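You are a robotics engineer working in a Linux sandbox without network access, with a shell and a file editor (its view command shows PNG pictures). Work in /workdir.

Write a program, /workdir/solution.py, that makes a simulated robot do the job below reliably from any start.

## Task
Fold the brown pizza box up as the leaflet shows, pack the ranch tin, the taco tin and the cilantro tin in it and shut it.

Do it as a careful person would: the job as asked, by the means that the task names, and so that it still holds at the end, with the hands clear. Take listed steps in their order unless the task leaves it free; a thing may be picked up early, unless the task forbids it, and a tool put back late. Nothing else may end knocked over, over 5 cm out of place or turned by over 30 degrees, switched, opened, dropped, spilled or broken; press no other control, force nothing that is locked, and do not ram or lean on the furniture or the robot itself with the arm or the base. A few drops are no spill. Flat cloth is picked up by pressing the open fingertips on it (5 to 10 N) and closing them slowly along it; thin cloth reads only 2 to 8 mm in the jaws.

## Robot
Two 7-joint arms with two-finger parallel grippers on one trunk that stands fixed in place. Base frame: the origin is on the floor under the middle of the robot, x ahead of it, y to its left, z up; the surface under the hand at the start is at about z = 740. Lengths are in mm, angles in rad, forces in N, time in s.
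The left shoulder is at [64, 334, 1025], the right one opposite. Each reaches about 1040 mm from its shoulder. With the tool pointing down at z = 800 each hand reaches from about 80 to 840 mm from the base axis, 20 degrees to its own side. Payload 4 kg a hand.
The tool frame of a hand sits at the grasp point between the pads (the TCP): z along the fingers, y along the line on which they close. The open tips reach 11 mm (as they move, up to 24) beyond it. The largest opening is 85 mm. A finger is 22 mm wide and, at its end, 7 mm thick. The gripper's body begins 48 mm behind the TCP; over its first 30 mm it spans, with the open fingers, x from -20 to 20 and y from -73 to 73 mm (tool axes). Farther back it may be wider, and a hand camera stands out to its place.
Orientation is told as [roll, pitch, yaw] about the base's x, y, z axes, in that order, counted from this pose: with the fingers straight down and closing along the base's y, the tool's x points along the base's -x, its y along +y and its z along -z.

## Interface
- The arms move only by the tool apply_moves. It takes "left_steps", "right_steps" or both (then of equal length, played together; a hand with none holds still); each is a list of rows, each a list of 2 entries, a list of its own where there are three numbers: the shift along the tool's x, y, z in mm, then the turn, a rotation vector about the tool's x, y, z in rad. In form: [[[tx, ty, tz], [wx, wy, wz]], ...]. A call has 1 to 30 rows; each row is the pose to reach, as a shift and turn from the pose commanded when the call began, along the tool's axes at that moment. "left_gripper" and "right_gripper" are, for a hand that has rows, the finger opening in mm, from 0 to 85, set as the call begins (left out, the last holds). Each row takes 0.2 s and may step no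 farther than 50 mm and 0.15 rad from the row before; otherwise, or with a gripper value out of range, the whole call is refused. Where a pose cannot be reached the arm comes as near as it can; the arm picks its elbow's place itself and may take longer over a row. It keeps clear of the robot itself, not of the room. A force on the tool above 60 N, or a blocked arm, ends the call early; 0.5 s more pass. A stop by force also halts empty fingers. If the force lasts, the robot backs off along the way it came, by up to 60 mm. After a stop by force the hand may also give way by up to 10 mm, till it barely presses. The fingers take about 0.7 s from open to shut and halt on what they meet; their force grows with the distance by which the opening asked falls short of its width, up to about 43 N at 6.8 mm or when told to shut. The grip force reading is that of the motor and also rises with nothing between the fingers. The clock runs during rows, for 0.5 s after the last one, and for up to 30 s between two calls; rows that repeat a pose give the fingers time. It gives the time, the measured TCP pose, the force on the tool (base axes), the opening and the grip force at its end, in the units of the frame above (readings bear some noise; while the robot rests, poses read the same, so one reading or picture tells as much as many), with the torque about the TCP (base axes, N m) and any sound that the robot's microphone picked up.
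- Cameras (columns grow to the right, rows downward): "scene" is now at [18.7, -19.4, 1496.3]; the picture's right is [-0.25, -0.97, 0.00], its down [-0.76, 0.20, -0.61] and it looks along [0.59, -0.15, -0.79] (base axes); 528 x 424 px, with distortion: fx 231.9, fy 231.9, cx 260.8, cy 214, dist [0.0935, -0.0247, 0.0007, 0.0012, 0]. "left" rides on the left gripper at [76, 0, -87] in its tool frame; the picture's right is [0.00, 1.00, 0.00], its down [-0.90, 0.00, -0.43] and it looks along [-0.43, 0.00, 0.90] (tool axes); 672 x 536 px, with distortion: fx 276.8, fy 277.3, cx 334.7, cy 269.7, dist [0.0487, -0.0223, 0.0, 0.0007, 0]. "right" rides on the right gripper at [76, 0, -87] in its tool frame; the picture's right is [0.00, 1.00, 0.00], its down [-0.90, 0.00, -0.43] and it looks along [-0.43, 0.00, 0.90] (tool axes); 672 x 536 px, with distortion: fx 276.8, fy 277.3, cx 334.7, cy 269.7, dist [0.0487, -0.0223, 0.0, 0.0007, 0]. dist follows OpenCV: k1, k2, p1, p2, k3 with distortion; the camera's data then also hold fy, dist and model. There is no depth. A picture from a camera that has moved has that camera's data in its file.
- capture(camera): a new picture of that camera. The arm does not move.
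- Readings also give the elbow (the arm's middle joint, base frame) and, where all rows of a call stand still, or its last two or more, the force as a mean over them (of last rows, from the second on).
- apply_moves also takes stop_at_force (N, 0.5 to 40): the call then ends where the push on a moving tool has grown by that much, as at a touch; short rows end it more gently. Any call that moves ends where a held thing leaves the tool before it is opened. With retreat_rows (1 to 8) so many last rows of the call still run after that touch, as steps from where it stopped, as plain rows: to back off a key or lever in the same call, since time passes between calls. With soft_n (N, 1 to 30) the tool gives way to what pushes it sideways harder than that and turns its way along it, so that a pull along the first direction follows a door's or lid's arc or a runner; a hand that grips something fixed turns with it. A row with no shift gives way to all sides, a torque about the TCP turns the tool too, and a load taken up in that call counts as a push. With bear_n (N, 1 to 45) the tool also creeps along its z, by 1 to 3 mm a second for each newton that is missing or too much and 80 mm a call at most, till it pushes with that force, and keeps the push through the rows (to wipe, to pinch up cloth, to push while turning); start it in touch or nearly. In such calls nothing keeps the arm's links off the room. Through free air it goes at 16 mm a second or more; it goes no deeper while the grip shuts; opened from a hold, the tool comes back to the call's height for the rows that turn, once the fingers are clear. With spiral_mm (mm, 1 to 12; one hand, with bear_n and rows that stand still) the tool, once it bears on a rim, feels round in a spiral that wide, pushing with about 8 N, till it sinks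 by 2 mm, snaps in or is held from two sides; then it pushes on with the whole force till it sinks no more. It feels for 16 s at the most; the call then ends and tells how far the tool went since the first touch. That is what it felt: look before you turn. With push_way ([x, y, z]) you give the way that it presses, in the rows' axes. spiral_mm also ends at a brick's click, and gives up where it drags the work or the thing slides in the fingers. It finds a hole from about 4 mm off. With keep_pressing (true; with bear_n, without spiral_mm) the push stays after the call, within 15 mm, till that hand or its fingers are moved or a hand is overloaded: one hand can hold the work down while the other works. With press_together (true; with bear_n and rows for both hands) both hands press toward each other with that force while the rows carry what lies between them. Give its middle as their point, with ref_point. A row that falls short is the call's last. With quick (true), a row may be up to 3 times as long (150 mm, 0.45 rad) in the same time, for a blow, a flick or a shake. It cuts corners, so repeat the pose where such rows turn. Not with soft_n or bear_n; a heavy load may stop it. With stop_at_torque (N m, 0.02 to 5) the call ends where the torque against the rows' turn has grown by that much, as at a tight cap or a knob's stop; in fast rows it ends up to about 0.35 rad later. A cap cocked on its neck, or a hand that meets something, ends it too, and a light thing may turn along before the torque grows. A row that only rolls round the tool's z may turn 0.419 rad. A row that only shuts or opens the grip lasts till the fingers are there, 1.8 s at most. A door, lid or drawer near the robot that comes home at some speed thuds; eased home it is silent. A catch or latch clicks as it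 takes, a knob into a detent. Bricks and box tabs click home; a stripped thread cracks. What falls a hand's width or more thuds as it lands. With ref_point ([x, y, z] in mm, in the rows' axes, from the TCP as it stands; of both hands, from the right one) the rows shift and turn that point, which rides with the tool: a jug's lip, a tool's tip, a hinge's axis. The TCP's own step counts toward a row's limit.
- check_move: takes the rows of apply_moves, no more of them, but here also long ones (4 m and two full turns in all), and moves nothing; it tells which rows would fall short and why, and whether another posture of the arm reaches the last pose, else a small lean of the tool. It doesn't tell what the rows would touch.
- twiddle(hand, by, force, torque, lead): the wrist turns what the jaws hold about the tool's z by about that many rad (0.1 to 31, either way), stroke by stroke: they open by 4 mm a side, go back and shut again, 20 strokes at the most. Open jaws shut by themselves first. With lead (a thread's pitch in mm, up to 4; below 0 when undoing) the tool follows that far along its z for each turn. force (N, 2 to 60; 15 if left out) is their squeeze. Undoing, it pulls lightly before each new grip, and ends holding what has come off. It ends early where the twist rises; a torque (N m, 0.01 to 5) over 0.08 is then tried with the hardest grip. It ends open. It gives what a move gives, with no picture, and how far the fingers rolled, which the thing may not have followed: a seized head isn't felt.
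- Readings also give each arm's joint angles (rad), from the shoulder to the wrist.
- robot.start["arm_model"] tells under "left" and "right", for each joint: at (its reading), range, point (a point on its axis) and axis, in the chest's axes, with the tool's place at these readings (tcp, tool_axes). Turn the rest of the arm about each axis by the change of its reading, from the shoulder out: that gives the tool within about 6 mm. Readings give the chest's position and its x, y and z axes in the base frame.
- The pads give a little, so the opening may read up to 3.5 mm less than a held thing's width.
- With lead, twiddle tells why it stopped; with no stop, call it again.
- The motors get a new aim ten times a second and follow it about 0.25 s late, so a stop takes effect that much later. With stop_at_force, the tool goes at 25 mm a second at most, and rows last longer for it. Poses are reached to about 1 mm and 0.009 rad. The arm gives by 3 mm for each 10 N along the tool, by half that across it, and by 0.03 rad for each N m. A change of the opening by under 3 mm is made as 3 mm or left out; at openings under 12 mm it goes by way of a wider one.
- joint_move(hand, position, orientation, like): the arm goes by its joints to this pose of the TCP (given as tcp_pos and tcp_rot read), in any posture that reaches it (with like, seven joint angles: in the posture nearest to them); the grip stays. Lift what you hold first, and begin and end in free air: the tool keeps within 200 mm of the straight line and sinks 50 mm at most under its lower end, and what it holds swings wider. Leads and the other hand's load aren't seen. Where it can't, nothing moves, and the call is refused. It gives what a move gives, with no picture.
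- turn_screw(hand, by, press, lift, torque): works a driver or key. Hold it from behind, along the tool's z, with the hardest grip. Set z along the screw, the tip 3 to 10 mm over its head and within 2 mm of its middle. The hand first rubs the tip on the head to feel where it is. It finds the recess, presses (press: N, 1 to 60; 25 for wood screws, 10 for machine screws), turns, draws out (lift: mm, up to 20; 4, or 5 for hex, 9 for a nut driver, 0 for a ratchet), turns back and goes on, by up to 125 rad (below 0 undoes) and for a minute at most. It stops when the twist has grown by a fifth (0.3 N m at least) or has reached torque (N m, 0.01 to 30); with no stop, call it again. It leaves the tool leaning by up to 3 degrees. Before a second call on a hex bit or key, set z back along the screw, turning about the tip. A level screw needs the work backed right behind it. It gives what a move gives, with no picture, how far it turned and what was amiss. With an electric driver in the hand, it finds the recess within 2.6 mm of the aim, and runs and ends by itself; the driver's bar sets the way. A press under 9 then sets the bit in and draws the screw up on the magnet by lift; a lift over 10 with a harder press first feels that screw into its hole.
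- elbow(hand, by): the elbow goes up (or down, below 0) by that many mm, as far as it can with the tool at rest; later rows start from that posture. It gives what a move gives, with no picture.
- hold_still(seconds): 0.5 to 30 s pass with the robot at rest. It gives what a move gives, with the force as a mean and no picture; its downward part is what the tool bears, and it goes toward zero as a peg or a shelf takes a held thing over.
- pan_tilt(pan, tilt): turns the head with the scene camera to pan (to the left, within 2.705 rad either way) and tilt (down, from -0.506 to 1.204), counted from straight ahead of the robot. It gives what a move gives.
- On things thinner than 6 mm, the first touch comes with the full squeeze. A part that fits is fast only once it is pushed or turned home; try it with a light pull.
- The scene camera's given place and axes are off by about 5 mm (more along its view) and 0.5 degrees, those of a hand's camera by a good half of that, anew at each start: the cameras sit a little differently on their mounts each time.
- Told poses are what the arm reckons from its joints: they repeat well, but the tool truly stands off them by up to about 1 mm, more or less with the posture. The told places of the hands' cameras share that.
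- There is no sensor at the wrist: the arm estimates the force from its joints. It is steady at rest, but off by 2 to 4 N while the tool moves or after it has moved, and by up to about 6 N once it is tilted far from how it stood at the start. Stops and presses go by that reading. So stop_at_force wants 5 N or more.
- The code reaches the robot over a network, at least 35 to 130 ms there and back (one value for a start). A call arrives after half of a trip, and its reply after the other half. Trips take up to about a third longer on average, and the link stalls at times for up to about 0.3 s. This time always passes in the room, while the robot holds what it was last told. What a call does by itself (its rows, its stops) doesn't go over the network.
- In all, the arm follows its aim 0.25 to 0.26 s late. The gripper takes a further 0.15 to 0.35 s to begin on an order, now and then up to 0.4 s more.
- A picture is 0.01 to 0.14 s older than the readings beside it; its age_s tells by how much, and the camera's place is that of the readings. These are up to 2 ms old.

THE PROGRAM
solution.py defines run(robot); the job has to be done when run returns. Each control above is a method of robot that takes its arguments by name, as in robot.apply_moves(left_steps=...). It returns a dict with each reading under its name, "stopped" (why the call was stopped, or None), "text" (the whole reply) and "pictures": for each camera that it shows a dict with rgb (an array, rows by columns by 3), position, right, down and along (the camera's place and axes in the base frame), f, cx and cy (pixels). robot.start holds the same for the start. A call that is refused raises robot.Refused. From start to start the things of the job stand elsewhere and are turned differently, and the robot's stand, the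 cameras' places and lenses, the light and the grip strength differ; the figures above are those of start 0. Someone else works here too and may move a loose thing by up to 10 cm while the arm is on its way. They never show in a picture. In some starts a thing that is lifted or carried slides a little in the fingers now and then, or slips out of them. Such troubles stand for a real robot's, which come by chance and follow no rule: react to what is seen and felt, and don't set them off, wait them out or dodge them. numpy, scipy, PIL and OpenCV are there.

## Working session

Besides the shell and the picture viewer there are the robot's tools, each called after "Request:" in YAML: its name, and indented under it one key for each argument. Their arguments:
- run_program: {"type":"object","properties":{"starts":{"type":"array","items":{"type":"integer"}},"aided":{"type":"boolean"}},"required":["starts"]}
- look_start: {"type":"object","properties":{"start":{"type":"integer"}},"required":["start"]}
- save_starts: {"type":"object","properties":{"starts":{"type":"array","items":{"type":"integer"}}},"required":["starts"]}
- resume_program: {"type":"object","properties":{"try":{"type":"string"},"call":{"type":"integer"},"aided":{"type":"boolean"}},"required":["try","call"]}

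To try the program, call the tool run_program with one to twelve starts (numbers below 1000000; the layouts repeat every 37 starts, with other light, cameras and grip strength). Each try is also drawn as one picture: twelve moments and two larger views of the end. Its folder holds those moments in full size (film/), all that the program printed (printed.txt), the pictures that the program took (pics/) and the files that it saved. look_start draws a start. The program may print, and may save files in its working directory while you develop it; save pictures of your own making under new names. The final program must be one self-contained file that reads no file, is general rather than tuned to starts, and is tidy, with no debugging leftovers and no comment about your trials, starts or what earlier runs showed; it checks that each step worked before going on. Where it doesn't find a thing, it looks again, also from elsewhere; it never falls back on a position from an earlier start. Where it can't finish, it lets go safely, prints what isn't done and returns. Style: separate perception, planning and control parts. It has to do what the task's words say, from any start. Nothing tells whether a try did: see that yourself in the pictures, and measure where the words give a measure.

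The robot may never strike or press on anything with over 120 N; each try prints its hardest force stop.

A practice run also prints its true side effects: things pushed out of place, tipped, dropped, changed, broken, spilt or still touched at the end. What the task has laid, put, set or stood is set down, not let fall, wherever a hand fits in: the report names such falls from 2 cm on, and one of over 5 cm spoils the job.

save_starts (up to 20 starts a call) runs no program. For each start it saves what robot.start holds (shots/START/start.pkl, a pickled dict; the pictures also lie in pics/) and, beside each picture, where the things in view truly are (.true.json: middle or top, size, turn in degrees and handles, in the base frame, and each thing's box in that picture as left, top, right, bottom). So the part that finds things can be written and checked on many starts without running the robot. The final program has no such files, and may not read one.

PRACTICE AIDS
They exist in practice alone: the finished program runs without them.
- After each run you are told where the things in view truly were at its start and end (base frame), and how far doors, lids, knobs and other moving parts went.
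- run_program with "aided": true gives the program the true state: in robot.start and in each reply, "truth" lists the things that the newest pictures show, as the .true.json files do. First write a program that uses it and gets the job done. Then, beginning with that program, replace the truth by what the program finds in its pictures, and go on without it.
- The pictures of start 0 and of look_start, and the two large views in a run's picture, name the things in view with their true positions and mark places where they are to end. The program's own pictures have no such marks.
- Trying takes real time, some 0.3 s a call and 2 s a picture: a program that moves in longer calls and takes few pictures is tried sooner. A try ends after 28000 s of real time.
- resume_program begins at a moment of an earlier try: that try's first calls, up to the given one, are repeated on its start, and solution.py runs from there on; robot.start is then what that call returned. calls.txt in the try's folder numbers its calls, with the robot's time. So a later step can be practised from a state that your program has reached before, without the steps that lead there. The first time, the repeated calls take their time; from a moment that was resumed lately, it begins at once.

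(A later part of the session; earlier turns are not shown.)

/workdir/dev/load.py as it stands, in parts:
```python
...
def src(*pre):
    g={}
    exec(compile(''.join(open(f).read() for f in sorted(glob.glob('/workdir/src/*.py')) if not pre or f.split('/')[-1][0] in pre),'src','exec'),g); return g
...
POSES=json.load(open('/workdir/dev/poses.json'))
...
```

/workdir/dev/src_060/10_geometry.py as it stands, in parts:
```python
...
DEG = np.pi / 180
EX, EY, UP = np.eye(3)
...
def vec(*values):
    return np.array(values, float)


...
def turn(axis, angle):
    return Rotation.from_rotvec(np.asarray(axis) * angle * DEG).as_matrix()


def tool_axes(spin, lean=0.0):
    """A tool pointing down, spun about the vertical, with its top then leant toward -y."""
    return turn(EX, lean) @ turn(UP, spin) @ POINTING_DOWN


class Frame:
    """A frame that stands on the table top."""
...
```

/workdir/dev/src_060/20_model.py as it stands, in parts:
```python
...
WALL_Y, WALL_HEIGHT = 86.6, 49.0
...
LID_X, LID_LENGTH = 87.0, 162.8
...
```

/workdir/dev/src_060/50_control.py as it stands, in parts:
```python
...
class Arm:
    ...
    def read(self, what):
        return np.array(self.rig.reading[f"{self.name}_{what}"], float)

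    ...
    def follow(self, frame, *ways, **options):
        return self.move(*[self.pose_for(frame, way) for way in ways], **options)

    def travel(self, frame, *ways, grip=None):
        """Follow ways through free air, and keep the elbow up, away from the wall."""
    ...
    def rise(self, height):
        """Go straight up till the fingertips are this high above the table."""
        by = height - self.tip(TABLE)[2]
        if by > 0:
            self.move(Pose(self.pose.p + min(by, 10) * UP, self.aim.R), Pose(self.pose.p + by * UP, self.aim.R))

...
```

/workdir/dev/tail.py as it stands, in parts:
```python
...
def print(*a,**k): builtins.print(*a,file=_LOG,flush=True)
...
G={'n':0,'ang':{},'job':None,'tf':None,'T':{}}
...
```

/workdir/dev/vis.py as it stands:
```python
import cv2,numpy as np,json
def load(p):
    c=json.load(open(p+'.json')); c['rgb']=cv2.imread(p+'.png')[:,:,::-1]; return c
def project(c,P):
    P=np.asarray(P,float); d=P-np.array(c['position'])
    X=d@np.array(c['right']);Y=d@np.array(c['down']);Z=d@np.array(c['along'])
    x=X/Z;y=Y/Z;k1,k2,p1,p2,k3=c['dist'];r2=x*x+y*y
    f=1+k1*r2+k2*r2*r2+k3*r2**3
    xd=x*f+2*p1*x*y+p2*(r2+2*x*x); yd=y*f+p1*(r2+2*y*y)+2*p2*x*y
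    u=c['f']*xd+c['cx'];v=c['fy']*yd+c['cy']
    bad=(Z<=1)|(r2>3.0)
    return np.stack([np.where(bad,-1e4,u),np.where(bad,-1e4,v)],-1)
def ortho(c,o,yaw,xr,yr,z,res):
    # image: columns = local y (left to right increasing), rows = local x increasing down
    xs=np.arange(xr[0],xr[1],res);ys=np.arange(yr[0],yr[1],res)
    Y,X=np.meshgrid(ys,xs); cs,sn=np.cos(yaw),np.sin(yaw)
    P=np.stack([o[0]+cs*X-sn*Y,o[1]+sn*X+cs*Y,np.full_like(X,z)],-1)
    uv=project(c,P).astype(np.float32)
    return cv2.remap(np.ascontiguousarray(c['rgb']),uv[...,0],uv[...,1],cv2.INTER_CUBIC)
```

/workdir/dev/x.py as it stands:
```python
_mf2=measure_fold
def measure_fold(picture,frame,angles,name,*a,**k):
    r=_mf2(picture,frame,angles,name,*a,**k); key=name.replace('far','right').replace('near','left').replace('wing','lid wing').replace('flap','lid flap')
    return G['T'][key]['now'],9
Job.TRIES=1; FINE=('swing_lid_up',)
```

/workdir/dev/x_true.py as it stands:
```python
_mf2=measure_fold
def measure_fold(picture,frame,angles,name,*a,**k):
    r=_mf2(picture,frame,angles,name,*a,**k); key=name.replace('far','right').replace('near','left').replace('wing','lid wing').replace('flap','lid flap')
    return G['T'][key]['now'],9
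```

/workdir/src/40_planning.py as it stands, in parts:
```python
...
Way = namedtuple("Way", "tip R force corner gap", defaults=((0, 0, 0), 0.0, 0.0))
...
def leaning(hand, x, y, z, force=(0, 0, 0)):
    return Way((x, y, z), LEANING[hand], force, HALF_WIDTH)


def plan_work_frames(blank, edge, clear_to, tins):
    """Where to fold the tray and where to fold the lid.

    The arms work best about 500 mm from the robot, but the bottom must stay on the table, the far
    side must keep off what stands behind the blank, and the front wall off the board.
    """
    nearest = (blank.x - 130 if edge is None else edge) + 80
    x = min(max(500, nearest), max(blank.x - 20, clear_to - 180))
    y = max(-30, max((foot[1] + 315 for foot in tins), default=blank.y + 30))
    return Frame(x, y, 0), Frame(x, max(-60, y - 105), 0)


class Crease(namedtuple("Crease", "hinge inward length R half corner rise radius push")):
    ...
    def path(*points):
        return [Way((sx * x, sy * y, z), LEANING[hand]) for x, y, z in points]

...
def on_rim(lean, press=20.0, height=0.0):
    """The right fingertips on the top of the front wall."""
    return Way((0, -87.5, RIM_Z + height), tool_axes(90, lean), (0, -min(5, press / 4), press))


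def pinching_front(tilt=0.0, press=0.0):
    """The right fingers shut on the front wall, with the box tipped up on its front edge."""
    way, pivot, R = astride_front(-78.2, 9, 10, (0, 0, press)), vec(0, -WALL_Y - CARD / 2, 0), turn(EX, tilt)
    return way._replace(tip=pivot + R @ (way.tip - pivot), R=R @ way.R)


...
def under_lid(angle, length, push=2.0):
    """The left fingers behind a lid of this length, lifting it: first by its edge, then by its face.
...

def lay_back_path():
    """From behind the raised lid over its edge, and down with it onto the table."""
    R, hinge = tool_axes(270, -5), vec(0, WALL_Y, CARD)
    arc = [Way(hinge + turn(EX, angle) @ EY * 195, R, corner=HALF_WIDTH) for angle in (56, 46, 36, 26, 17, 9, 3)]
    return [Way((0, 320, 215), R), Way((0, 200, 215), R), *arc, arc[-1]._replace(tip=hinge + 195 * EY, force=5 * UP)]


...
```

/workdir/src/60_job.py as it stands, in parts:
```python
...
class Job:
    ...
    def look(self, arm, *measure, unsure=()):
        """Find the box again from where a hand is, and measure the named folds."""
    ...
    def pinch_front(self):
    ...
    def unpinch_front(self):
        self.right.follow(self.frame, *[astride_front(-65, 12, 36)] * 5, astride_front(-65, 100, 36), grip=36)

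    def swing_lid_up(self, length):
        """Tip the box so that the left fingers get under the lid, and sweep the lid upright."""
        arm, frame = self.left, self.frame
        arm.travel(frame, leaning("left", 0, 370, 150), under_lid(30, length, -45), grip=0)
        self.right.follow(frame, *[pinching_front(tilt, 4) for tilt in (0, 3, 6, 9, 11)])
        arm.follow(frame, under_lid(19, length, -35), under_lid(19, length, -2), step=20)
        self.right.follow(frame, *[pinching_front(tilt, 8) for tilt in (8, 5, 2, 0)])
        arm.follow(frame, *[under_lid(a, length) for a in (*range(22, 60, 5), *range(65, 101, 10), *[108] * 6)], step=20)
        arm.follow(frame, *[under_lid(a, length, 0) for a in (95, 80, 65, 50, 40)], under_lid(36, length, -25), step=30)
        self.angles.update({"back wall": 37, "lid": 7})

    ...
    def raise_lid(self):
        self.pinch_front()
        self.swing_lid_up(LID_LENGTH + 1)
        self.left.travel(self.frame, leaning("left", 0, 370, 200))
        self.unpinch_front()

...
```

```bash
cd /workdir && cp dev/x_true.py dev/x.py; cat >> dev/x.py <<'E'
def show():
    t=G['last']; print('   ',{k:(t[k]['centre'][1:],t[k].get('tilt'),t[k].get('now')) for k in ('','front wall','back wall','lid','lid flap') if k in t}, G['job'].right.read('tcp_rot')/DEG, G['job'].right.read('wrist_torque')*10)
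def main(job):
    job.pinch_front(); F=job.frame
    for t in (0,6,12,18,24,30,12,0):
        job.right.follow(F,*[pinching_front(t,4)]*2); show()
    job.right.look()
    job.unpinch_front()
    job.right.travel(F, leaning("right",0,-87,130),grip=0)
    job.right.follow(F,on_rim(0,0,60),on_rim(0,0,30),on_rim(0,0,5),on_rim(0,0),on_rim(0,8))
    pivot=vec(0,-88.1,0)
    for t in (0,5,10,15,20,10,0):
        w=on_rim(t,12); w=w._replace(tip=pivot+turn(EX,t)@(vec(0,-85,52)-pivot),force=(0,2*(t>0),12))
        job.right.follow(F,w,w); show()
    job.right.rise(130)
E
X=dev/x.py ./build dev 8 8 runs/060_start5/state_8_134.json
```

```text
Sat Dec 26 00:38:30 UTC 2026
```

Request:
resume_program:
  try: "060_start5"
  call: 134
  aided: true

```text
start 5: the program ran to its end; ended at 299 s after 26 calls; force stops 0; side effects: none; picture: runs/062_start5/film.png
truly, at the start (base frame, mm): brown pizza box middle [653.0, -82.0, 741.0], turned 0.0 degrees; ranch tin middle [778.0, -385.0, 758.0], turned 121.0 degrees; brown pizza box inside top [653.0, -81.0, 743.0], turned 0.0 degrees; taco tin middle [715.0, -451.0, 758.0], turned 128.0 degrees; cilantro tin middle [633.0, -491.0, 758.0], turned 135.0 degrees; seasoning board middle [710.0, -444.0, 744.0], turned 126.0 degrees; brown pizza box left back ear middle [537.0, 28.0, 741.0], turned to 0.0 degrees (shut 90.0, open 0.0); brown pizza box left lid wing middle [546.0, 138.0, 741.0], turned to 0.0 degrees (shut 90.0, open 0.0); brown pizza box back wall middle [653.0, 29.0, 741.0], turned to -0.0 degrees (shut 90.0, open 0.0); brown pizza box left side middle [537.0, -83.0, 741.0], turned to 0.0 degrees (shut 90.0, open 0.0); brown pizza box lid middle [652.0, 135.0, 741.0], turned to 0.0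 degrees (shut 90.0, open 0.0); brown pizza box lid flap middle [652.0, 236.0, 741.0], turned to 0.0 degrees (shut 90.0, open 0.0); brown pizza box inner wall middle [654.0, -249.0, 741.0], turned to 0.0 degrees (shut 90.0, open 0.0); brown pizza box right back ear middle [769.0, 29.0, 741.0], turned to 0.0 degrees (shut 90.0, open 0.0); brown pizza box right lid wing middle [758.0, 138.0, 741.0], turned to 0.0 degrees (shut 90.0, open 0.0); brown pizza box left front ear middle [538.0, -195.0, 741.0], turned to -0.0 degrees (shut 90.0, open 0.0)
truly, at the end (base frame, mm): brown pizza box middle [581.0, -61.0, 742.0], turned 0.0 degrees; ranch tin middle [778.0, -385.0, 758.0], turned 121.0 degrees; brown pizza box inside top [581.0, -59.0, 743.0], turned 0.0 degrees; taco tin middle [715.0, -451.0, 758.0], turned 128.0 degrees; cilantro tin middle [633.0, -491.0, 758.0], turned 135.0 degrees; brown pizza box wall top middle [581.0, -144.0, 791.0], turned to 86.2 degrees (shut 90.0, open 0.0); brown pizza box inner wall middle [581.0, -140.0, 767.0], turned to 92.9 degrees (shut 90.0, open 0.0); brown pizza box front wall middle [581.0, -147.0, 766.0], turned to 89.4 degrees (shut 90.0, open 0.0); brown pizza box lid middle [581.0, 157.0, 741.0], turned to 0.0 degrees (shut 90.0, open 0.0); brown pizza box lid flap middle [581.0, 258.0, 742.0], turned to 0.3 degrees (shut 90.0, open 0.0); brown pizza box left side middle [489.0, -61.0, 766.0], turned to 90.2 degrees (shut 90.0, open 0.0); brown pizza box right side middle [672.0, -61.0, 766.0], turned to 91.5 degrees (shut 90.0, open 0.0); brown pizza box right lid wing middle [687.0, 160.0, 742.0], turned to 0.2 degrees (shut 90.0, open 0.0); brown pizza box left lid wing middle [475.0, 160.0, 742.0], turned to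 0.4 degrees (shut 90.0, open 0.0); brown pizza box back wall middle [581.0, 51.0, 742.0], turned to -0.0 degrees (shut 90.0, open 0.0); brown pizza box left back ear middle [517.0, 19.0, 766.0], turned to 98.0 degrees (shut 90.0, open 0.0)
truly, parts that move: brown pizza box left back ear turns from 90 (shut) to 0 (open) degrees: 0 at the start, 0 to 98.1 on the way, 98 at the end; brown pizza box left lid wing turns from 90 (shut) to 0 (open) degrees: 0 at the start, 0 to 0.4 on the way, 0.4 at the end; brown pizza box back wall turns from 90 (shut) to 0 (open) degrees: -0 at the start, -2.7 to -0 on the way, -0 at the end; brown pizza box left side turns from 90 (shut) to 0 (open) degrees: 0 at the start, 0 to 90.2 on the way, 90.2 at the end; brown pizza box lid turns from 90 (shut) to 0 (open) degrees: 0 at the start, -8.2 to 0.1 on the way, 0 at the end; brown pizza box lid flap turns from 90 (shut) to 0 (open) degrees: 0 at the start, 0 to 0.3 on the way, 0.3 at the end; brown pizza box inner wall turns from 90 (shut) to 0 (open) degrees: 0 at the start, 0 to 94.2 on the way, 92.9 at the end; brown pizza box right back ear turns from 90 (shut) to 0 (open) degrees: 0 at the start, 0 to 96.7 on the way, 96.6 at the end
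```

```bash
cd /workdir && ./L | cut -c1-270 | grep -v capture | tail -n +6 | tr -d "'" 
```

```text
139 271.8 pinch_front<main R[0.9 -83.3 10. ] F[1 0 0] g9
140 272.8 main<_run_code R[-0.2 -83.4 9.3] F[1 0 1] g9
    {: ([-61.0, 742.0], 0, None), front wall: ([-147.0, 766.0], None, 89.6), back wall: ([51.0, 742.0], None, -0.0), lid: ([157.0, 742.0], None, 0.0), lid flap: ([258.0, 742.0], None, 0.2)} [ -0.1  -0.1 179.9] [ 2.1  2.3 -1.5]
141 273.8 main<_run_code R[-0. -84.4 9.5] F[0 0 5] g9
    {: ([-61.0, 750.0], 6, None), front wall: ([-150.0, 766.0], None, 89.5), lid: ([156.0, 765.0], None, -1.0), lid flap: ([257.0, 769.0], None, 0.2)} [ -5.9  -0.1 179.9] [ 1.1  3.7 -0.7]
142 274.8 main<_run_code R[0.1 -85.2 9.8] F[3 1 1] g9
    {: ([-62.0, 759.0], 12, None), front wall: ([-152.0, 766.0], None, 89.5), lid: ([152.0, 797.0], None, -1.0), lid flap: ([252.0, 812.0], None, 0.2)} [ -12.     0.  -179.9] [-0.9  2.6 -1.9]
143 275.8 main<_run_code R[-0.1 -87.3 10.1] F[1 -1 5] g9 box(581.1,-64.1,0.3) tilt18
    {: ([-66.0, 767.0], 18, None), front wall: ([-156.0, 765.0], None, 89.5), lid: ([143.0, 827.0], None, -1.1), lid flap: ([242.0, 852.0], None, 0.2)} [ -17.9    0.  -179.9] [-0.6  5.1  0.1]
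144 276.9 main<_run_code R[-0.2 -87.7 10. ] F[1 -1 4] g9 ELB-390 lid=-3 box(581.8,-65.9,-0.1) tilt24
    {: ([-68.0, 776.0], 24, None), front wall: ([-158.0, 764.0], None, 89.5), lid: ([136.0, 849.0], None, -3.0), lid flap: ([233.0, 878.0], None, 0.2)} [ -24.    0. -180.] [-1.7  0.4 -0.4]
145 277.8 main<_run_code R[0. -88.4 9.7] F[0 1 5] g9 ELB-428 in=94 lid=-8 box(581.1,-68.4,0.3) tilt29
    {: ([-72.0, 784.0], 29, None), front wall: ([-160.0, 763.0], None, 89.5), lid: ([130.0, 856.0], None, -8.2), lid flap: ([230.0, 874.0], None, 0.2)} [ -29.8    0.  -179.6] [-1.7  0.4  0.2]
146 279.2 main<_run_code R[0.1 -85.2 10.2] F[-1 -1 5] g9 lid=-3 box(581.8,-61.1,-0.1) tilt12
    {: ([-62.0, 759.0], 12, None), front wall: ([-152.0, 766.0], None, 89.5), lid: ([152.0, 791.0], None, -2.7), lid flap: ([253.0, 801.0], None, 0.2)} [-11.8  -0.1 180. ] [ 3.1 -1.9 -0.7]
147 280.4 main<_run_code R[0.1 -83.7 9.8] F[1 0 2] g9 lid=0
    {: ([-61.0, 742.0], 0, None), front wall: ([-147.0, 766.0], None, 89.9), back wall: ([51.0, 742.0], None, -0.1), lid: ([157.0, 741.0], None, 0.0), lid flap: ([258.0, 742.0], None, 0.2)} [  0.1   0.  180. ] [ 1.6 -1.   0.9]
149 283.5 unpinch_front<main R[1.3 -82.5 100.7] F[1 0 -1] g36
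150 287.3 travel<main R[2.5 -76.5 134. ] F[1 0 -1] g0
151 288.1 travel<main R[-0.9 -75.8 131.8] F[1 0 -1] g0
152 290.1 main<_run_code R[-0.3 -86.3 52.2] F[2 -1 9] g0
153 291.1 main<_run_code R[-0.3 -86.3 52. ] F[3 -1 13] g0
    {: ([-61.0, 741.0], 0, None), front wall: ([-147.0, 766.0], None, 90.5), lid: ([156.0, 741.0], None, -0.0), lid flap: ([258.0, 742.0], None, 0.2)} [-0.7 -0.5 90. ] [2.4 0.6 0.4]
154 292.1 main<_run_code R[-0.2 -89.2 51.6] F[1 3 11] g0
    {: ([-61.0, 744.0], 2, None), front wall: ([-149.0, 766.0], None, 89.4), lid: ([156.0, 745.0], None, -0.8), lid flap: ([258.0, 743.0], None, 0.2)} [-0.9 -5.7 90.3] [1.1 1.1 0.9]
155 293.1 main<_run_code R[-0.7 -94.5 51.3] F[0 1 11] g0 lid=-2
    {: ([-62.0, 752.0], 7, None), front wall: ([-151.0, 766.0], None, 89.4), lid: ([154.0, 773.0], None, -1.5), lid flap: ([255.0, 780.0], None, 0.2)} [ -0.6 -10.7  90.2] [ 5.   0.5 -0.8]
156 294.1 main<_run_code R[-1.2 -100.8 50. ] F[1 -1 12] g0
    {: ([-64.0, 761.0], 13, None), front wall: ([-154.0, 765.0], None, 89.4), lid: ([149.0, 803.0], None, -1.9), lid flap: ([250.0, 818.0], None, 0.2)} [ -0.7 -15.7  90.3] [3.1 0.9 0.5]
157 295.0 main<_run_code R[-1.4 -106.5 48.2] F[1 -1 12] g0 bw=-3 box(581.9,-66.3,0.2) tilt20
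    {: ([-67.0, 771.0], 20, None), front wall: ([-157.0, 764.0], None, 89.4), back wall: ([38.0, 807.0], None, -2.7), lid: ([140.0, 835.0], None, -1.9), lid flap: ([238.0, 862.0], None, 0.2)} [ -0.6 -20.5  90.3] [3.4 2.4 1.1]
158 296.2 main<_run_code R[-2.1 -94.5 50.8] F[0 1 13] g0 box(581.7,-61.1,0.2) tilt5
    {: ([-62.0, 750.0], 5, None), front wall: ([-150.0, 766.0], None, 89.4), lid: ([155.0, 761.0], None, -1.9), lid flap: ([257.0, 761.0], None, 0.2)} [ -0.4 -11.   90.1] [ 2.1 -0.2 -0.1]
159 297.4 main<_run_code R[-2. -88.6 51.9] F[-3 -5 14] g0 lid=-0
    {: ([-61.0, 741.0], 0, None), front wall: ([-148.0, 766.0], None, 90.6), lid: ([156.0, 741.0], None, -0.0), lid flap: ([258.0, 742.0], None, 0.3)} [-0.4 -0.4 89.8] [ 1.8 -1.7 -0.5]
160 298.6 rise<main R[-3.2 -88.8 129.9] F[0 0 -1] g0 bw=-0
END Ns=90 Fs=92 Ffe=90 Nbe=98 Fbe=97 fw=89 top=86 in=93 bw=-0 lid=0 Nw=0 Fw=0 flap=0
```

```bash
cd /workdir && python3 - <<'E'
p='src/60_job.py'; s=open(p).read()
s=s.replace('''leaning("left", 0, 370, 150), under_lid(30, length, -45), grip=0)''','''leaning("left", 0, 380, 150), behind_lid(length), grip=0)''')
s=s.replace('''arm.follow(frame, under_lid(19, length, -35), under_lid(19, length, -2), step=20)''','''arm.follow(frame, under_lid(19, length, -2), step=20)''')
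open(p,'w').write(s)
p='src/40_planning.py'; s=open(p).read()
s=s.replace('''def lay_back_path''','''def behind_lid(length):
    way = under_lid(19, length)
    return way._replace(tip=way.tip + 65 * EY)


def lay_back_path''')
open(p,'w').write(s)
E
cp dev/x_true.py dev/x.py; echo "Job.TRIES=1; FINE=('swing_lid_up',)" >> dev/x.py; X=dev/x.py ./build dev 8 8 runs/060_start5/state_8_134.json
```

```text
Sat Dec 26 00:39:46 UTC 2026
```

Request:
resume_program:
  try: "060_start5"
  call: 134
  aided: true

```text
start 5: the program ran to its end; ended at 277 s after 9 calls; force stops 1, the hardest at 70 N; side effects: none; picture: runs/063_start5/film.png
truly, at the start (base frame, mm): brown pizza box middle [653.0, -82.0, 741.0], turned 0.0 degrees; ranch tin middle [778.0, -385.0, 758.0], turned 121.0 degrees; brown pizza box inside top [653.0, -81.0, 743.0], turned 0.0 degrees; taco tin middle [715.0, -451.0, 758.0], turned 128.0 degrees; cilantro tin middle [633.0, -491.0, 758.0], turned 135.0 degrees; seasoning board middle [710.0, -444.0, 744.0], turned 126.0 degrees; brown pizza box left back ear middle [537.0, 28.0, 741.0], turned to 0.0 degrees (shut 90.0, open 0.0); brown pizza box left lid wing middle [546.0, 138.0, 741.0], turned to 0.0 degrees (shut 90.0, open 0.0); brown pizza box back wall middle [653.0, 29.0, 741.0], turned to -0.0 degrees (shut 90.0, open 0.0); brown pizza box left side middle [537.0, -83.0, 741.0], turned to 0.0 degrees (shut 90.0, open 0.0); brown pizza box lid middle [652.0, 135.0, 741.0], turned to 0.0 degrees (shut 90.0, open 0.0); brown pizza box lid flap middle [652.0, 236.0, 741.0], turned to 0.0 degrees (shut 90.0, open 0.0); brown pizza box inner wall middle [654.0, -249.0, 741.0], turned to 0.0 degrees (shut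 90.0, open 0.0); brown pizza box right back ear middle [769.0, 29.0, 741.0], turned to 0.0 degrees (shut 90.0, open 0.0); brown pizza box right lid wing middle [758.0, 138.0, 741.0], turned to 0.0 degrees (shut 90.0, open 0.0); brown pizza box left front ear middle [538.0, -195.0, 741.0], turned to -0.0 degrees (shut 90.0, open 0.0)
truly, at the end (base frame, mm): brown pizza box middle [582.0, -61.0, 742.0], turned 0.0 degrees; ranch tin middle [778.0, -385.0, 758.0], turned 121.0 degrees; brown pizza box inside top [582.0, -59.0, 743.0], turned 0.0 degrees; taco tin middle [715.0, -451.0, 758.0], turned 128.0 degrees; cilantro tin middle [633.0, -491.0, 758.0], turned 135.0 degrees; brown pizza box wall top middle [582.0, -144.0, 791.0], turned to 85.5 degrees (shut 90.0, open 0.0); brown pizza box inner wall middle [582.0, -141.0, 767.0], turned to 93.6 degrees (shut 90.0, open 0.0); brown pizza box front wall middle [582.0, -148.0, 766.0], turned to 89.4 degrees (shut 90.0, open 0.0); brown pizza box lid flap middle [582.0, 258.0, 742.0], turned to 0.2 degrees (shut 90.0, open 0.0); brown pizza box right side middle [673.0, -61.0, 766.0], turned to 91.5 degrees (shut 90.0, open 0.0); brown pizza box left side middle [491.0, -61.0, 766.0], turned to 90.2 degrees (shut 90.0, open 0.0); brown pizza box right back ear middle [646.0, 19.0, 765.0], turned to 96.6 degrees (shut 90.0, open 0.0); brown pizza box left back ear middle [518.0, 18.0, 766.0], turned to 98.0 degrees (shut 90.0, open 0.0); brown pizza box lid middle [582.0, 156.0, 741.0], turned to 0.0 degrees (shut 90.0, open 0.0); brown pizza box right lid wing middle [688.0, 160.0, 742.0], turned to 0.2 degrees (shut 90.0, open 0.0); brown pizza box back wall middle [582.0, 50.0, 742.0], turned to -0.0 degrees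 (shut 90.0, open 0.0)
truly, parts that move: brown pizza box left back ear turns from 90 (shut) to 0 (open) degrees: 0 at the start, 0 to 98.1 on the way, 98 at the end; brown pizza box left lid wing turns from 90 (shut) to 0 (open) degrees: 0 at the start, 0 to 0.4 on the way, 0.4 at the end; brown pizza box back wall turns from 90 (shut) to 0 (open) degrees: -0 at the start, -0 to 0.1 on the way, -0 at the end; brown pizza box left side turns from 90 (shut) to 0 (open) degrees: 0 at the start, 0 to 90.2 on the way, 90.2 at the end; brown pizza box lid turns from 90 (shut) to 0 (open) degrees: 0 at the start, 0 to 0.2 on the way, 0 at the end; brown pizza box lid flap turns from 90 (shut) to 0 (open) degrees: 0 at the start, 0 to 0.2 on the way, 0.2 at the end; brown pizza box inner wall turns from 90 (shut) to 0 (open) degrees: 0 at the start, 0 to 94.1 on the way, 93.6 at the end; brown pizza box right back ear turns from 90 (shut) to 0 (open) degrees: 0 at the start, 0 to 96.7 on the way, 96.6 at the end
```

```bash
cd /workdir && ./L | cut -c1-170 | grep -v capture | sed 's/swing_lid_up<raise_back//' | tail -n +8 | grep "=\|raise_back\|wait"
```

```text
END Ns=90 Fs=92 Nbe=98 Fbe=97 fw=89 top=86 in=94 bw=-0 lid=0 Nw=0 Fw=0 flap=0
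```

```bash
cd /workdir && ./L | cut -c1-270
```

```text
/workdir/runs/063_start5
== 8 raising the back wall call 134
135 263.1 travel<pinch_front R[1.3 -19. 134.4] F[1 -1 0] g0 Ns=90 Fs=92 Nbe=98 Fbe=97 fw=89 top=86 in=93 box(582.8,-60.4,-0.1)
136 0.0 look<look capture
    fit (584.0,-59.7,0.1) err(1.2,0.7,0.1) q0.86 s59
137 267.1 travel<pinch_front R[1. -83.2 100.9] F[0 1 1] g36
138 268.4 pinch_front<raise_back R[1.7 -82.9 18.5] F[0 -1 0] g36
139 270.2 pinch_front<raise_back R[1.5 -83.1 9.9] F[1 0 0] g9
140 272.2 travel<swing_lid_up L[10.8 380.6 76.9] F[-1 1 -3] g0 STOP stopped in row 6 (left hand): the force on the tool passed its limit at 70 N (the readings are from after the stop); the commanded pose is n
Trouble with raising the back wall: the arm was stopped (stopped in row 6 (left hand): the force on the tool passed its limit at 70 N (the readings are from after the stop); the commanded pose is now the measured one).
141 274.2 grip<let_go R[1.3 -83.4 10.5] F[2 0 0] g30
142 275.8 rise<let_go R[2. -83.8 130.7] F[2 0 -1] g30
143 277.0 rise<let_go L[10.1 373.3 131.5] F[-1 0 0] g0
Not done: raising the back wall.
END Ns=90 Fs=92 Nbe=98 Fbe=97 fw=89 top=86 in=94 bw=-0 lid=0 Nw=0 Fw=0 flap=0
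```

View /workdir/runs/063_start5/film.png

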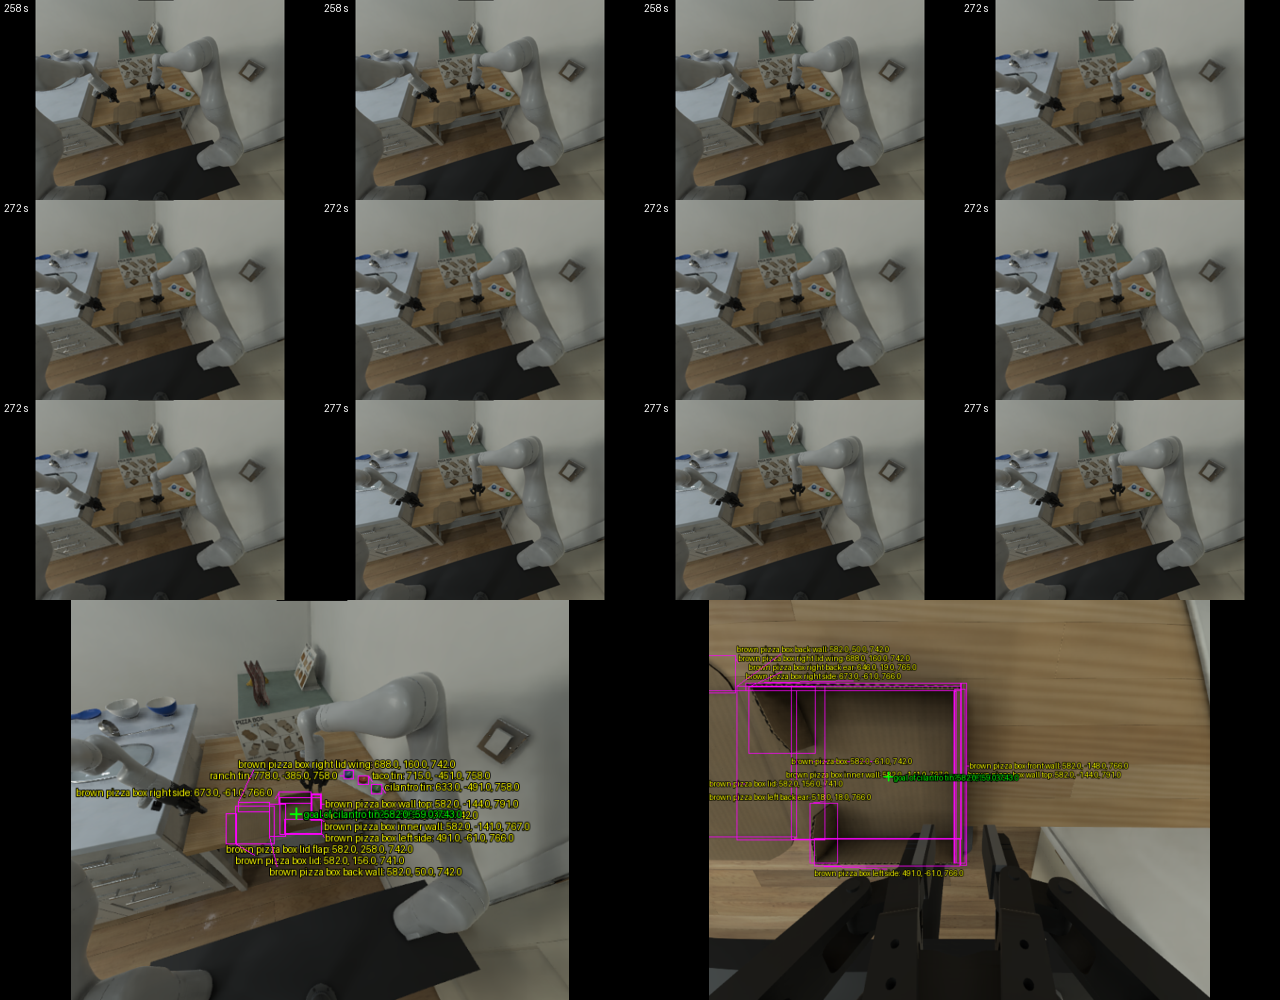

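```bash
cd /workdir && head -c 900 dev/tables.json; echo; python3 - <<'E'
import sys; sys.path.insert(0,'dev')
from load import *
g=src()
ims=[]
for s in (5,8,16,24):
    ims.append(np.hstack([cv2.imread(f'shots/{s}/pics/000_scene.png')[:400,:340],cv2.resize(cv2.imread(f'shots/{s}/pics/000_left.png'),(501,400))[:,:320]]))
cv2.imwrite('pics/sheet.png',np.clip(np.vstack([np.hstack(ims[:2]),np.hstack(ims[2:])])*1.3,0,255).astype(np.uint8))
E
cat dev/top.py | head -30
```

```text
{"0": [-0.008726646259971648, 362.0, -600.0, 438.0], "1": [0.008726646259971648, 457.0, -491.0, 540.0], "2": [-0.013089969389957472, 399.0, -473.0, 572.0], "3": [-0.004363323129985824, 463.0, -555.0, 506.0], "4": [0.004363323129985824, 358.0, -492.0, 552.0], "5": [-0.004363323129985824, 508.0, -602.0, 431.0], "6": [0.008726646259971648, 344.0, -493.0, 534.0], "7": [0.0, 421.0, -538.0, 502.0], "8": [0.017453292519943295, 223.0, -434.0, 534.0], "9": [0.0, 308.0, -494.0, 558.0], "10": [0.008726646259971648, 464.0, -554.0, 495.0], "11": [0.0, 368.0, -484.0, 566.0], "12": [0.0, 409.0, -502.0, 542.0], "13": [0.004363323129985824, 373.0, -596.0, 452.0], "14": [-0.008726646259971648, 409.0, -502.0, 550.0], "15": [0.004363323129985824, 414.0, -552.0, 489.0], "16": [-0.004363323129985824, 419.0, -483.0, 565.0], "17": [-0.017453292519943295, 415.0, -482.0, 556.0], "18": [0.0, 311.0, -528.0, 512.0],
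import sys; sys.path.insert(0,'dev')
from vis import *
ims=[]
for s in sys.argv[1:]:
    c=load(f'shots/{s}/pics/000_scene')
    im=ortho(c,(0,0),0,(200,1000),(-600,500),740,2.5)[::-1,::-1].copy()
    for x in range(200,1000,100): cv2.putText(im,str(x),(0,int((1000-x)/2.5)),0,0.35,(255,255,0)); cv2.line(im,(25,int((1000-x)/2.5)),(40,int((1000-x)/2.5)),(255,255,0))
    cv2.putText(im,s,(200,20),0,0.7,(255,0,0),2)
    ims.append(im)
while len(ims)%3: ims.append(ims[0]*0)
cv2.imwrite('v/a.png',np.vstack([np.hstack(ims[i:i+3]) for i in range(0,len(ims),3)])[:,:,::-1])
```

View /workdir/pics/sheet.png

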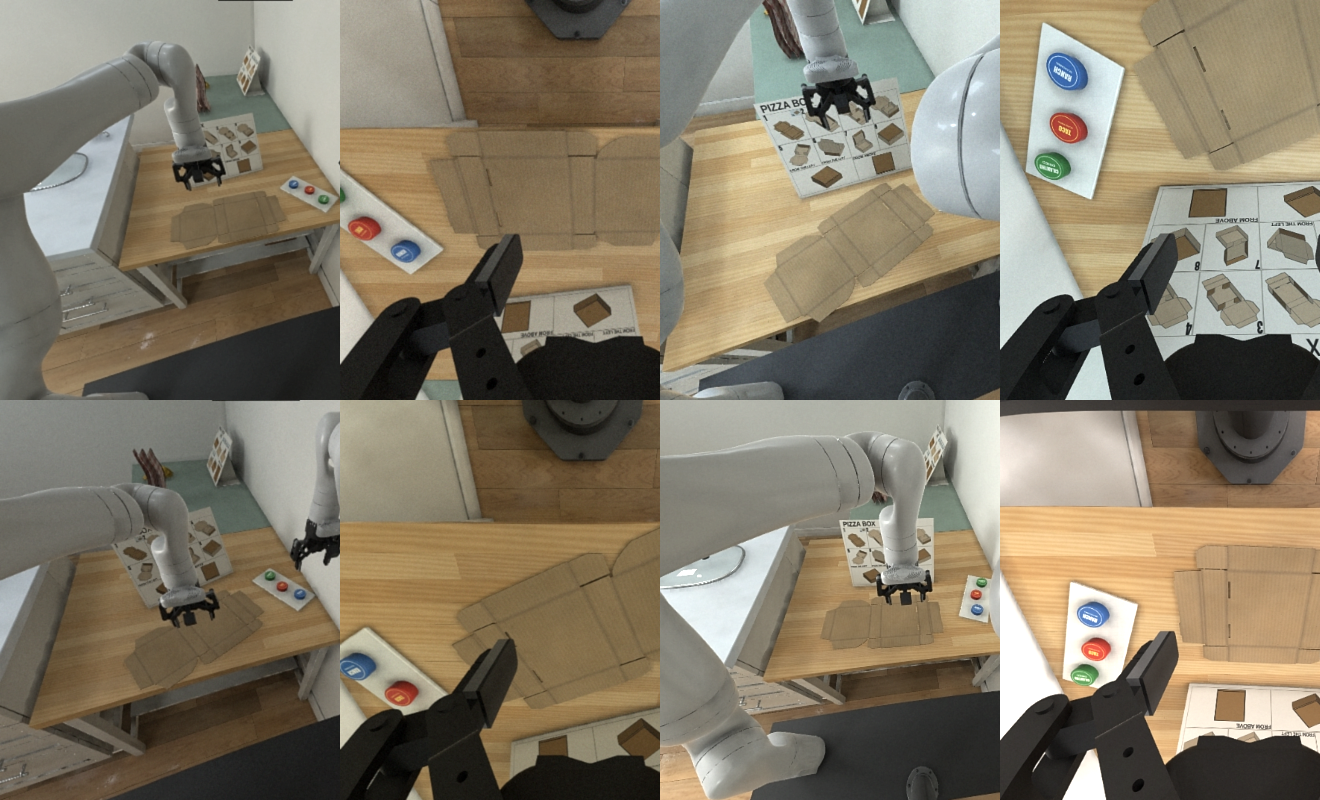

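```bash
cd /workdir && python3 - <<'E'
import sys; sys.path.insert(0,'dev')
from load import *
T=json.load(open('dev/tables.json'))
print(POSES['5'] if isinstance(POSES,dict) else POSES[5])
rows=[]
for s in range(37):
    tins={}
    for f in glob.glob(f'shots/{s}/pics/*.true.json'):
        d=json.load(open(f)); d=d['things'] if isinstance(d,dict) else d
        for x in d:
            if x['name'].endswith(' tin'): tins[x['name']]=x['centre']
    P=POSES[str(s)] if isinstance(POSES,dict) else POSES[s]
    ty=max(v[1] for v in tins.values()); y=max(-30,ty+315); yl=max(-60,y-105)
    _,edge,wall,left=T[str(s)]
    rows.append((left,s,wall,round(P[1]),ty,y,yl,round(left-(P[1]+260*np.cos(np.radians(P[2]))+122*np.cos(np.radians(P[2])))),left-y-382,left-yl-455))
print('left s wall blank_y tin_y y_tray y_lid | clear: blank tray lid')
for r in sorted(rows)[:14]+sorted(rows)[-4:]: print(*[int(v) for v in r])
E
```

```text
[653.2977360408418, -82.43515987841181, 0.00394161517790628]
left s wall blank_y tin_y y_tray y_lid | clear: blank tray lid
431 5 -602 -82 -385 -30 -60 131 79 36
438 0 -600 -119 -435 -30 -60 175 86 43
442 32 -602 -77 -433 -30 -60 137 90 47
452 13 -596 -158 -470 -30 -60 228 100 57
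489 15 -552 -15 -369 -30 -60 122 137 94
495 10 -554 -64 -417 -30 -60 177 143 100
495 30 -404 -70 -343 -28 -60 183 141 100
502 7 -538 -59 -331 -16 -60 179 136 107
506 3 -555 -45 -432 -30 -60 169 154 111
508 33 -524 -45 -379 -30 -60 171 156 113
512 18 -528 -86 -355 -30 -60 216 160 117
512 26 -405 -23 -335 -20 -60 153 150 117
531 23 -502 31 -295 20 -60 118 129 136
534 6 -493 13 -305 10 -60 139 142 139
566 11 -484 16 -337 -22 -60 168 206 171
568 22 -495 3 -302 13 -60 183 173 173
572 2 -473 14 -278 37 -60 176 153 177
576 19 -465 46 -346 -30 -60 148 224 181
```

```bash
cd /workdir && python3 - <<'E'
p='src/40_planning.py'; s=open(p).read()
a=s.index('def behind_lid'); b=s.index('def lay_back_path')
s=s[:a]+'''def behind_lid(length, height):
    """The left fingers clear of the lid's end, and upright enough to spare what stands beside the table."""
    return Way((0, WALL_Y + WALL_HEIGHT + length + 22, height), tool_axes(270, -5))


'''+s[b:]
s=s.replace("Frame(x, max(-60, y - 105), 0)","Frame(x, max(-75, y - 100), 0)")
open(p,'w').write(s)
p='src/60_job.py'; s=open(p).read()
s=s.replace('''leaning("left", 0, 380, 150), behind_lid(length), grip=0)''','''behind_lid(length, 170), behind_lid(length, 25), grip=0)''')
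s=s.replace('''self.left.travel(self.frame, leaning("left", 0, 370, 200))''','''self.left.travel(self.frame, behind_lid(LID_LENGTH, 200))''')
open(p,'w').write(s)
E
X=dev/x.py ./build dev 8 8 runs/060_start5/state_8_134.json
```

```text
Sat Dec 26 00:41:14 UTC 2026
```

Request:
resume_program:
  try: "060_start5"
  call: 134
  aided: true

```text
start 5: the program ran to its end; ended at 336 s after 68 calls; force stops 0; side effects: none; picture: runs/064_start5/film.png
truly, at the start (base frame, mm): brown pizza box middle [653.0, -82.0, 741.0], turned 0.0 degrees; ranch tin middle [778.0, -385.0, 758.0], turned 121.0 degrees; brown pizza box inside top [653.0, -81.0, 743.0], turned 0.0 degrees; taco tin middle [715.0, -451.0, 758.0], turned 128.0 degrees; cilantro tin middle [633.0, -491.0, 758.0], turned 135.0 degrees; seasoning board middle [710.0, -444.0, 744.0], turned 126.0 degrees; brown pizza box left back ear middle [537.0, 28.0, 741.0], turned to 0.0 degrees (shut 90.0, open 0.0); brown pizza box left lid wing middle [546.0, 138.0, 741.0], turned to 0.0 degrees (shut 90.0, open 0.0); brown pizza box back wall middle [653.0, 29.0, 741.0], turned to -0.0 degrees (shut 90.0, open 0.0); brown pizza box left side middle [537.0, -83.0, 741.0], turned to 0.0 degrees (shut 90.0, open 0.0); brown pizza box lid middle [652.0, 135.0, 741.0], turned to 0.0 degrees (shut 90.0, open 0.0); brown pizza box lid flap middle [652.0, 236.0, 741.0], turned to 0.0 degrees (shut 90.0, open 0.0); brown pizza box inner wall middle [654.0, -249.0, 741.0], turned to 0.0 degrees (shut 90.0, open 0.0); brown pizza box right back ear middle [769.0, 29.0, 741.0], turned to 0.0 degrees (shut 90.0, open 0.0); brown pizza box right lid wing middle [758.0, 138.0, 741.0], turned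 to 0.0 degrees (shut 90.0, open 0.0); brown pizza box left front ear middle [538.0, -195.0, 741.0], turned to -0.0 degrees (shut 90.0, open 0.0)
truly, at the end (base frame, mm): brown pizza box middle [581.0, -61.0, 741.0], turned 0.0 degrees; ranch tin middle [778.0, -385.0, 758.0], turned 121.0 degrees; brown pizza box inside top [581.0, -60.0, 743.0], turned 0.0 degrees; taco tin middle [715.0, -451.0, 758.0], turned 128.0 degrees; cilantro tin middle [633.0, -491.0, 758.0], turned 135.0 degrees; brown pizza box wall top middle [581.0, -145.0, 791.0], turned to 85.6 degrees (shut 90.0, open 0.0); brown pizza box inner wall middle [581.0, -141.0, 767.0], turned to 93.5 degrees (shut 90.0, open 0.0); brown pizza box front wall middle [581.0, -148.0, 766.0], turned to 89.4 degrees (shut 90.0, open 0.0); brown pizza box right side middle [672.0, -62.0, 766.0], turned to 91.4 degrees (shut 90.0, open 0.0); brown pizza box left side middle [489.0, -61.0, 766.0], turned to 90.1 degrees (shut 90.0, open 0.0); brown pizza box lid middle [582.0, 156.0, 745.0], turned to 0.5 degrees (shut 90.0, open 0.0); brown pizza box lid flap middle [582.0, 257.0, 748.0], turned to 1.4 degrees (shut 90.0, open 0.0); brown pizza box right back ear middle [645.0, 18.0, 765.0], turned to 96.6 degrees (shut 90.0, open 0.0); brown pizza box left back ear middle [517.0, 18.0, 766.0], turned to 98.0 degrees (shut 90.0, open 0.0); brown pizza box right lid wing middle [688.0, 159.0, 745.0], turned to 0.2 degrees (shut 90.0, open 0.0); brown pizza box left lid wing middle [476.0, 159.0, 745.0], turned to 0.4 degrees (shut 90.0, open 0.0)
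truly, parts that move: brown pizza box left back ear turns from 90 (shut) to 0 (open) degrees: 0 at the start, 0 to 98.1 on the way, 98 at the end; brown pizza box left lid wing turns from 90 (shut) to 0 (open) degrees: 0 at the start, 0 to 0.4 on the way, 0.4 at the end; brown pizza box back wall turns from 90 (shut) to 0 (open) degrees: -0 at the start, -0 to 90.8 on the way, 0.8 at the end; brown pizza box left side turns from 90 (shut) to 0 (open) degrees: 0 at the start, 0 to 90.2 on the way, 90.1 at the end; brown pizza box lid turns from 90 (shut) to 0 (open) degrees: 0 at the start, -1.1 to 16.4 on the way, 0.5 at the end; brown pizza box lid flap turns from 90 (shut) to 0 (open) degrees: 0 at the start, 0 to 2.6 on the way, 1.4 at the end; brown pizza box inner wall turns from 90 (shut) to 0 (open) degrees: 0 at the start, 0 to 94.1 on the way, 93.5 at the end; brown pizza box right back ear turns from 90 (shut) to 0 (open) degrees: 0 at the start, 0 to 96.7 on the way, 96.6 at the end
```

```bash
cd /workdir && ./L | cut -c1-170 | grep -v capture | sed 's/swing_lid_up<raise_back//' | tail -n +8 | grep "=\|raise_back\|wait\|STOP"
```

```text
151 284.6  R[0.7 -89.3 9.7] F[1 -6 9] g9 lid=2
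152 285.3  R[0.9 -88.9 9.8] F[1 -6 12] g10 lid=6
153 286.1  R[0.9 -88.2 9.4] F[1 -6 11] g10 lid=8
155 287.7  L[-0.3 309.7 41.7] F[0 3 0] g0 lid=12
156 288.5  L[-0.5 305.4 51.9] F[-1 3 0] g0 flap=2
157 289.3  L[-1. 301.6 62.6] F[-1 0 -2] g0 lid=13
171 301.1  L[-0.3 203.2 192.4] F[-1 1 0] g0 lid=11
175 304.4  L[-0.4 129.3 207.9] F[-1 1 1] g0 lid=10
176 305.2  L[-0.7 111.3 208.4] F[-2 0 0] g0 bw=78
177 305.9  L[-0.2 91.5 209.3] F[0 1 0] g0 bw=83
178 306.7  L[-1.3 76. 207.3] F[-2 0 1] g0 bw=88
179 307.5  L[-0.8 59.8 204.6] F[0 0 2] g0 bw=91 lid=11
180 308.3  L[-0.9 44.3 202.3] F[-1 1 1] g0 lid=16
186 313.1  L[-0.9 68.5 206.4] F[-1 -1 2] g0 bw=88 lid=11
187 313.8  L[-0.7 93.7 208.9] F[-2 -1 1] g0 bw=82
188 314.6  L[-0.7 121.8 207.6] F[-1 -1 -1] g0 lid=8
190 316.5  L[-0.7 177.4 198.5] F[-2 0 -1] g0 lid=7
193 319.0  L[-0.7 237.7 165. ] F[-2 -1 1] g0 lid=5
199 328.1 raise_back L[-2. 270.6 3.8] F[-1 0 5] g0 bw=-0 lid=-0
200 331.7 wait<raise_back hold_still L[-2.1 270.5 3.8] F[-2 0 5] g0 R[-0.4 -84.4 8.3] F[1 -1 9] g9
201 333.3 travel<raise_back L[-0.7 248.6 163.7] F[-2 -1 0] g0 box(581.1,-61.1,-0.3)
202 336.2 unpinch_front<raise_back R[1.5 -83.3 100.5] F[1 0 -1] g36
END Ns=90 Fs=91 Nbe=98 Fbe=97 fw=89 top=86 in=94 bw=1 lid=0 Nw=0 Fw=0 flap=1
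```

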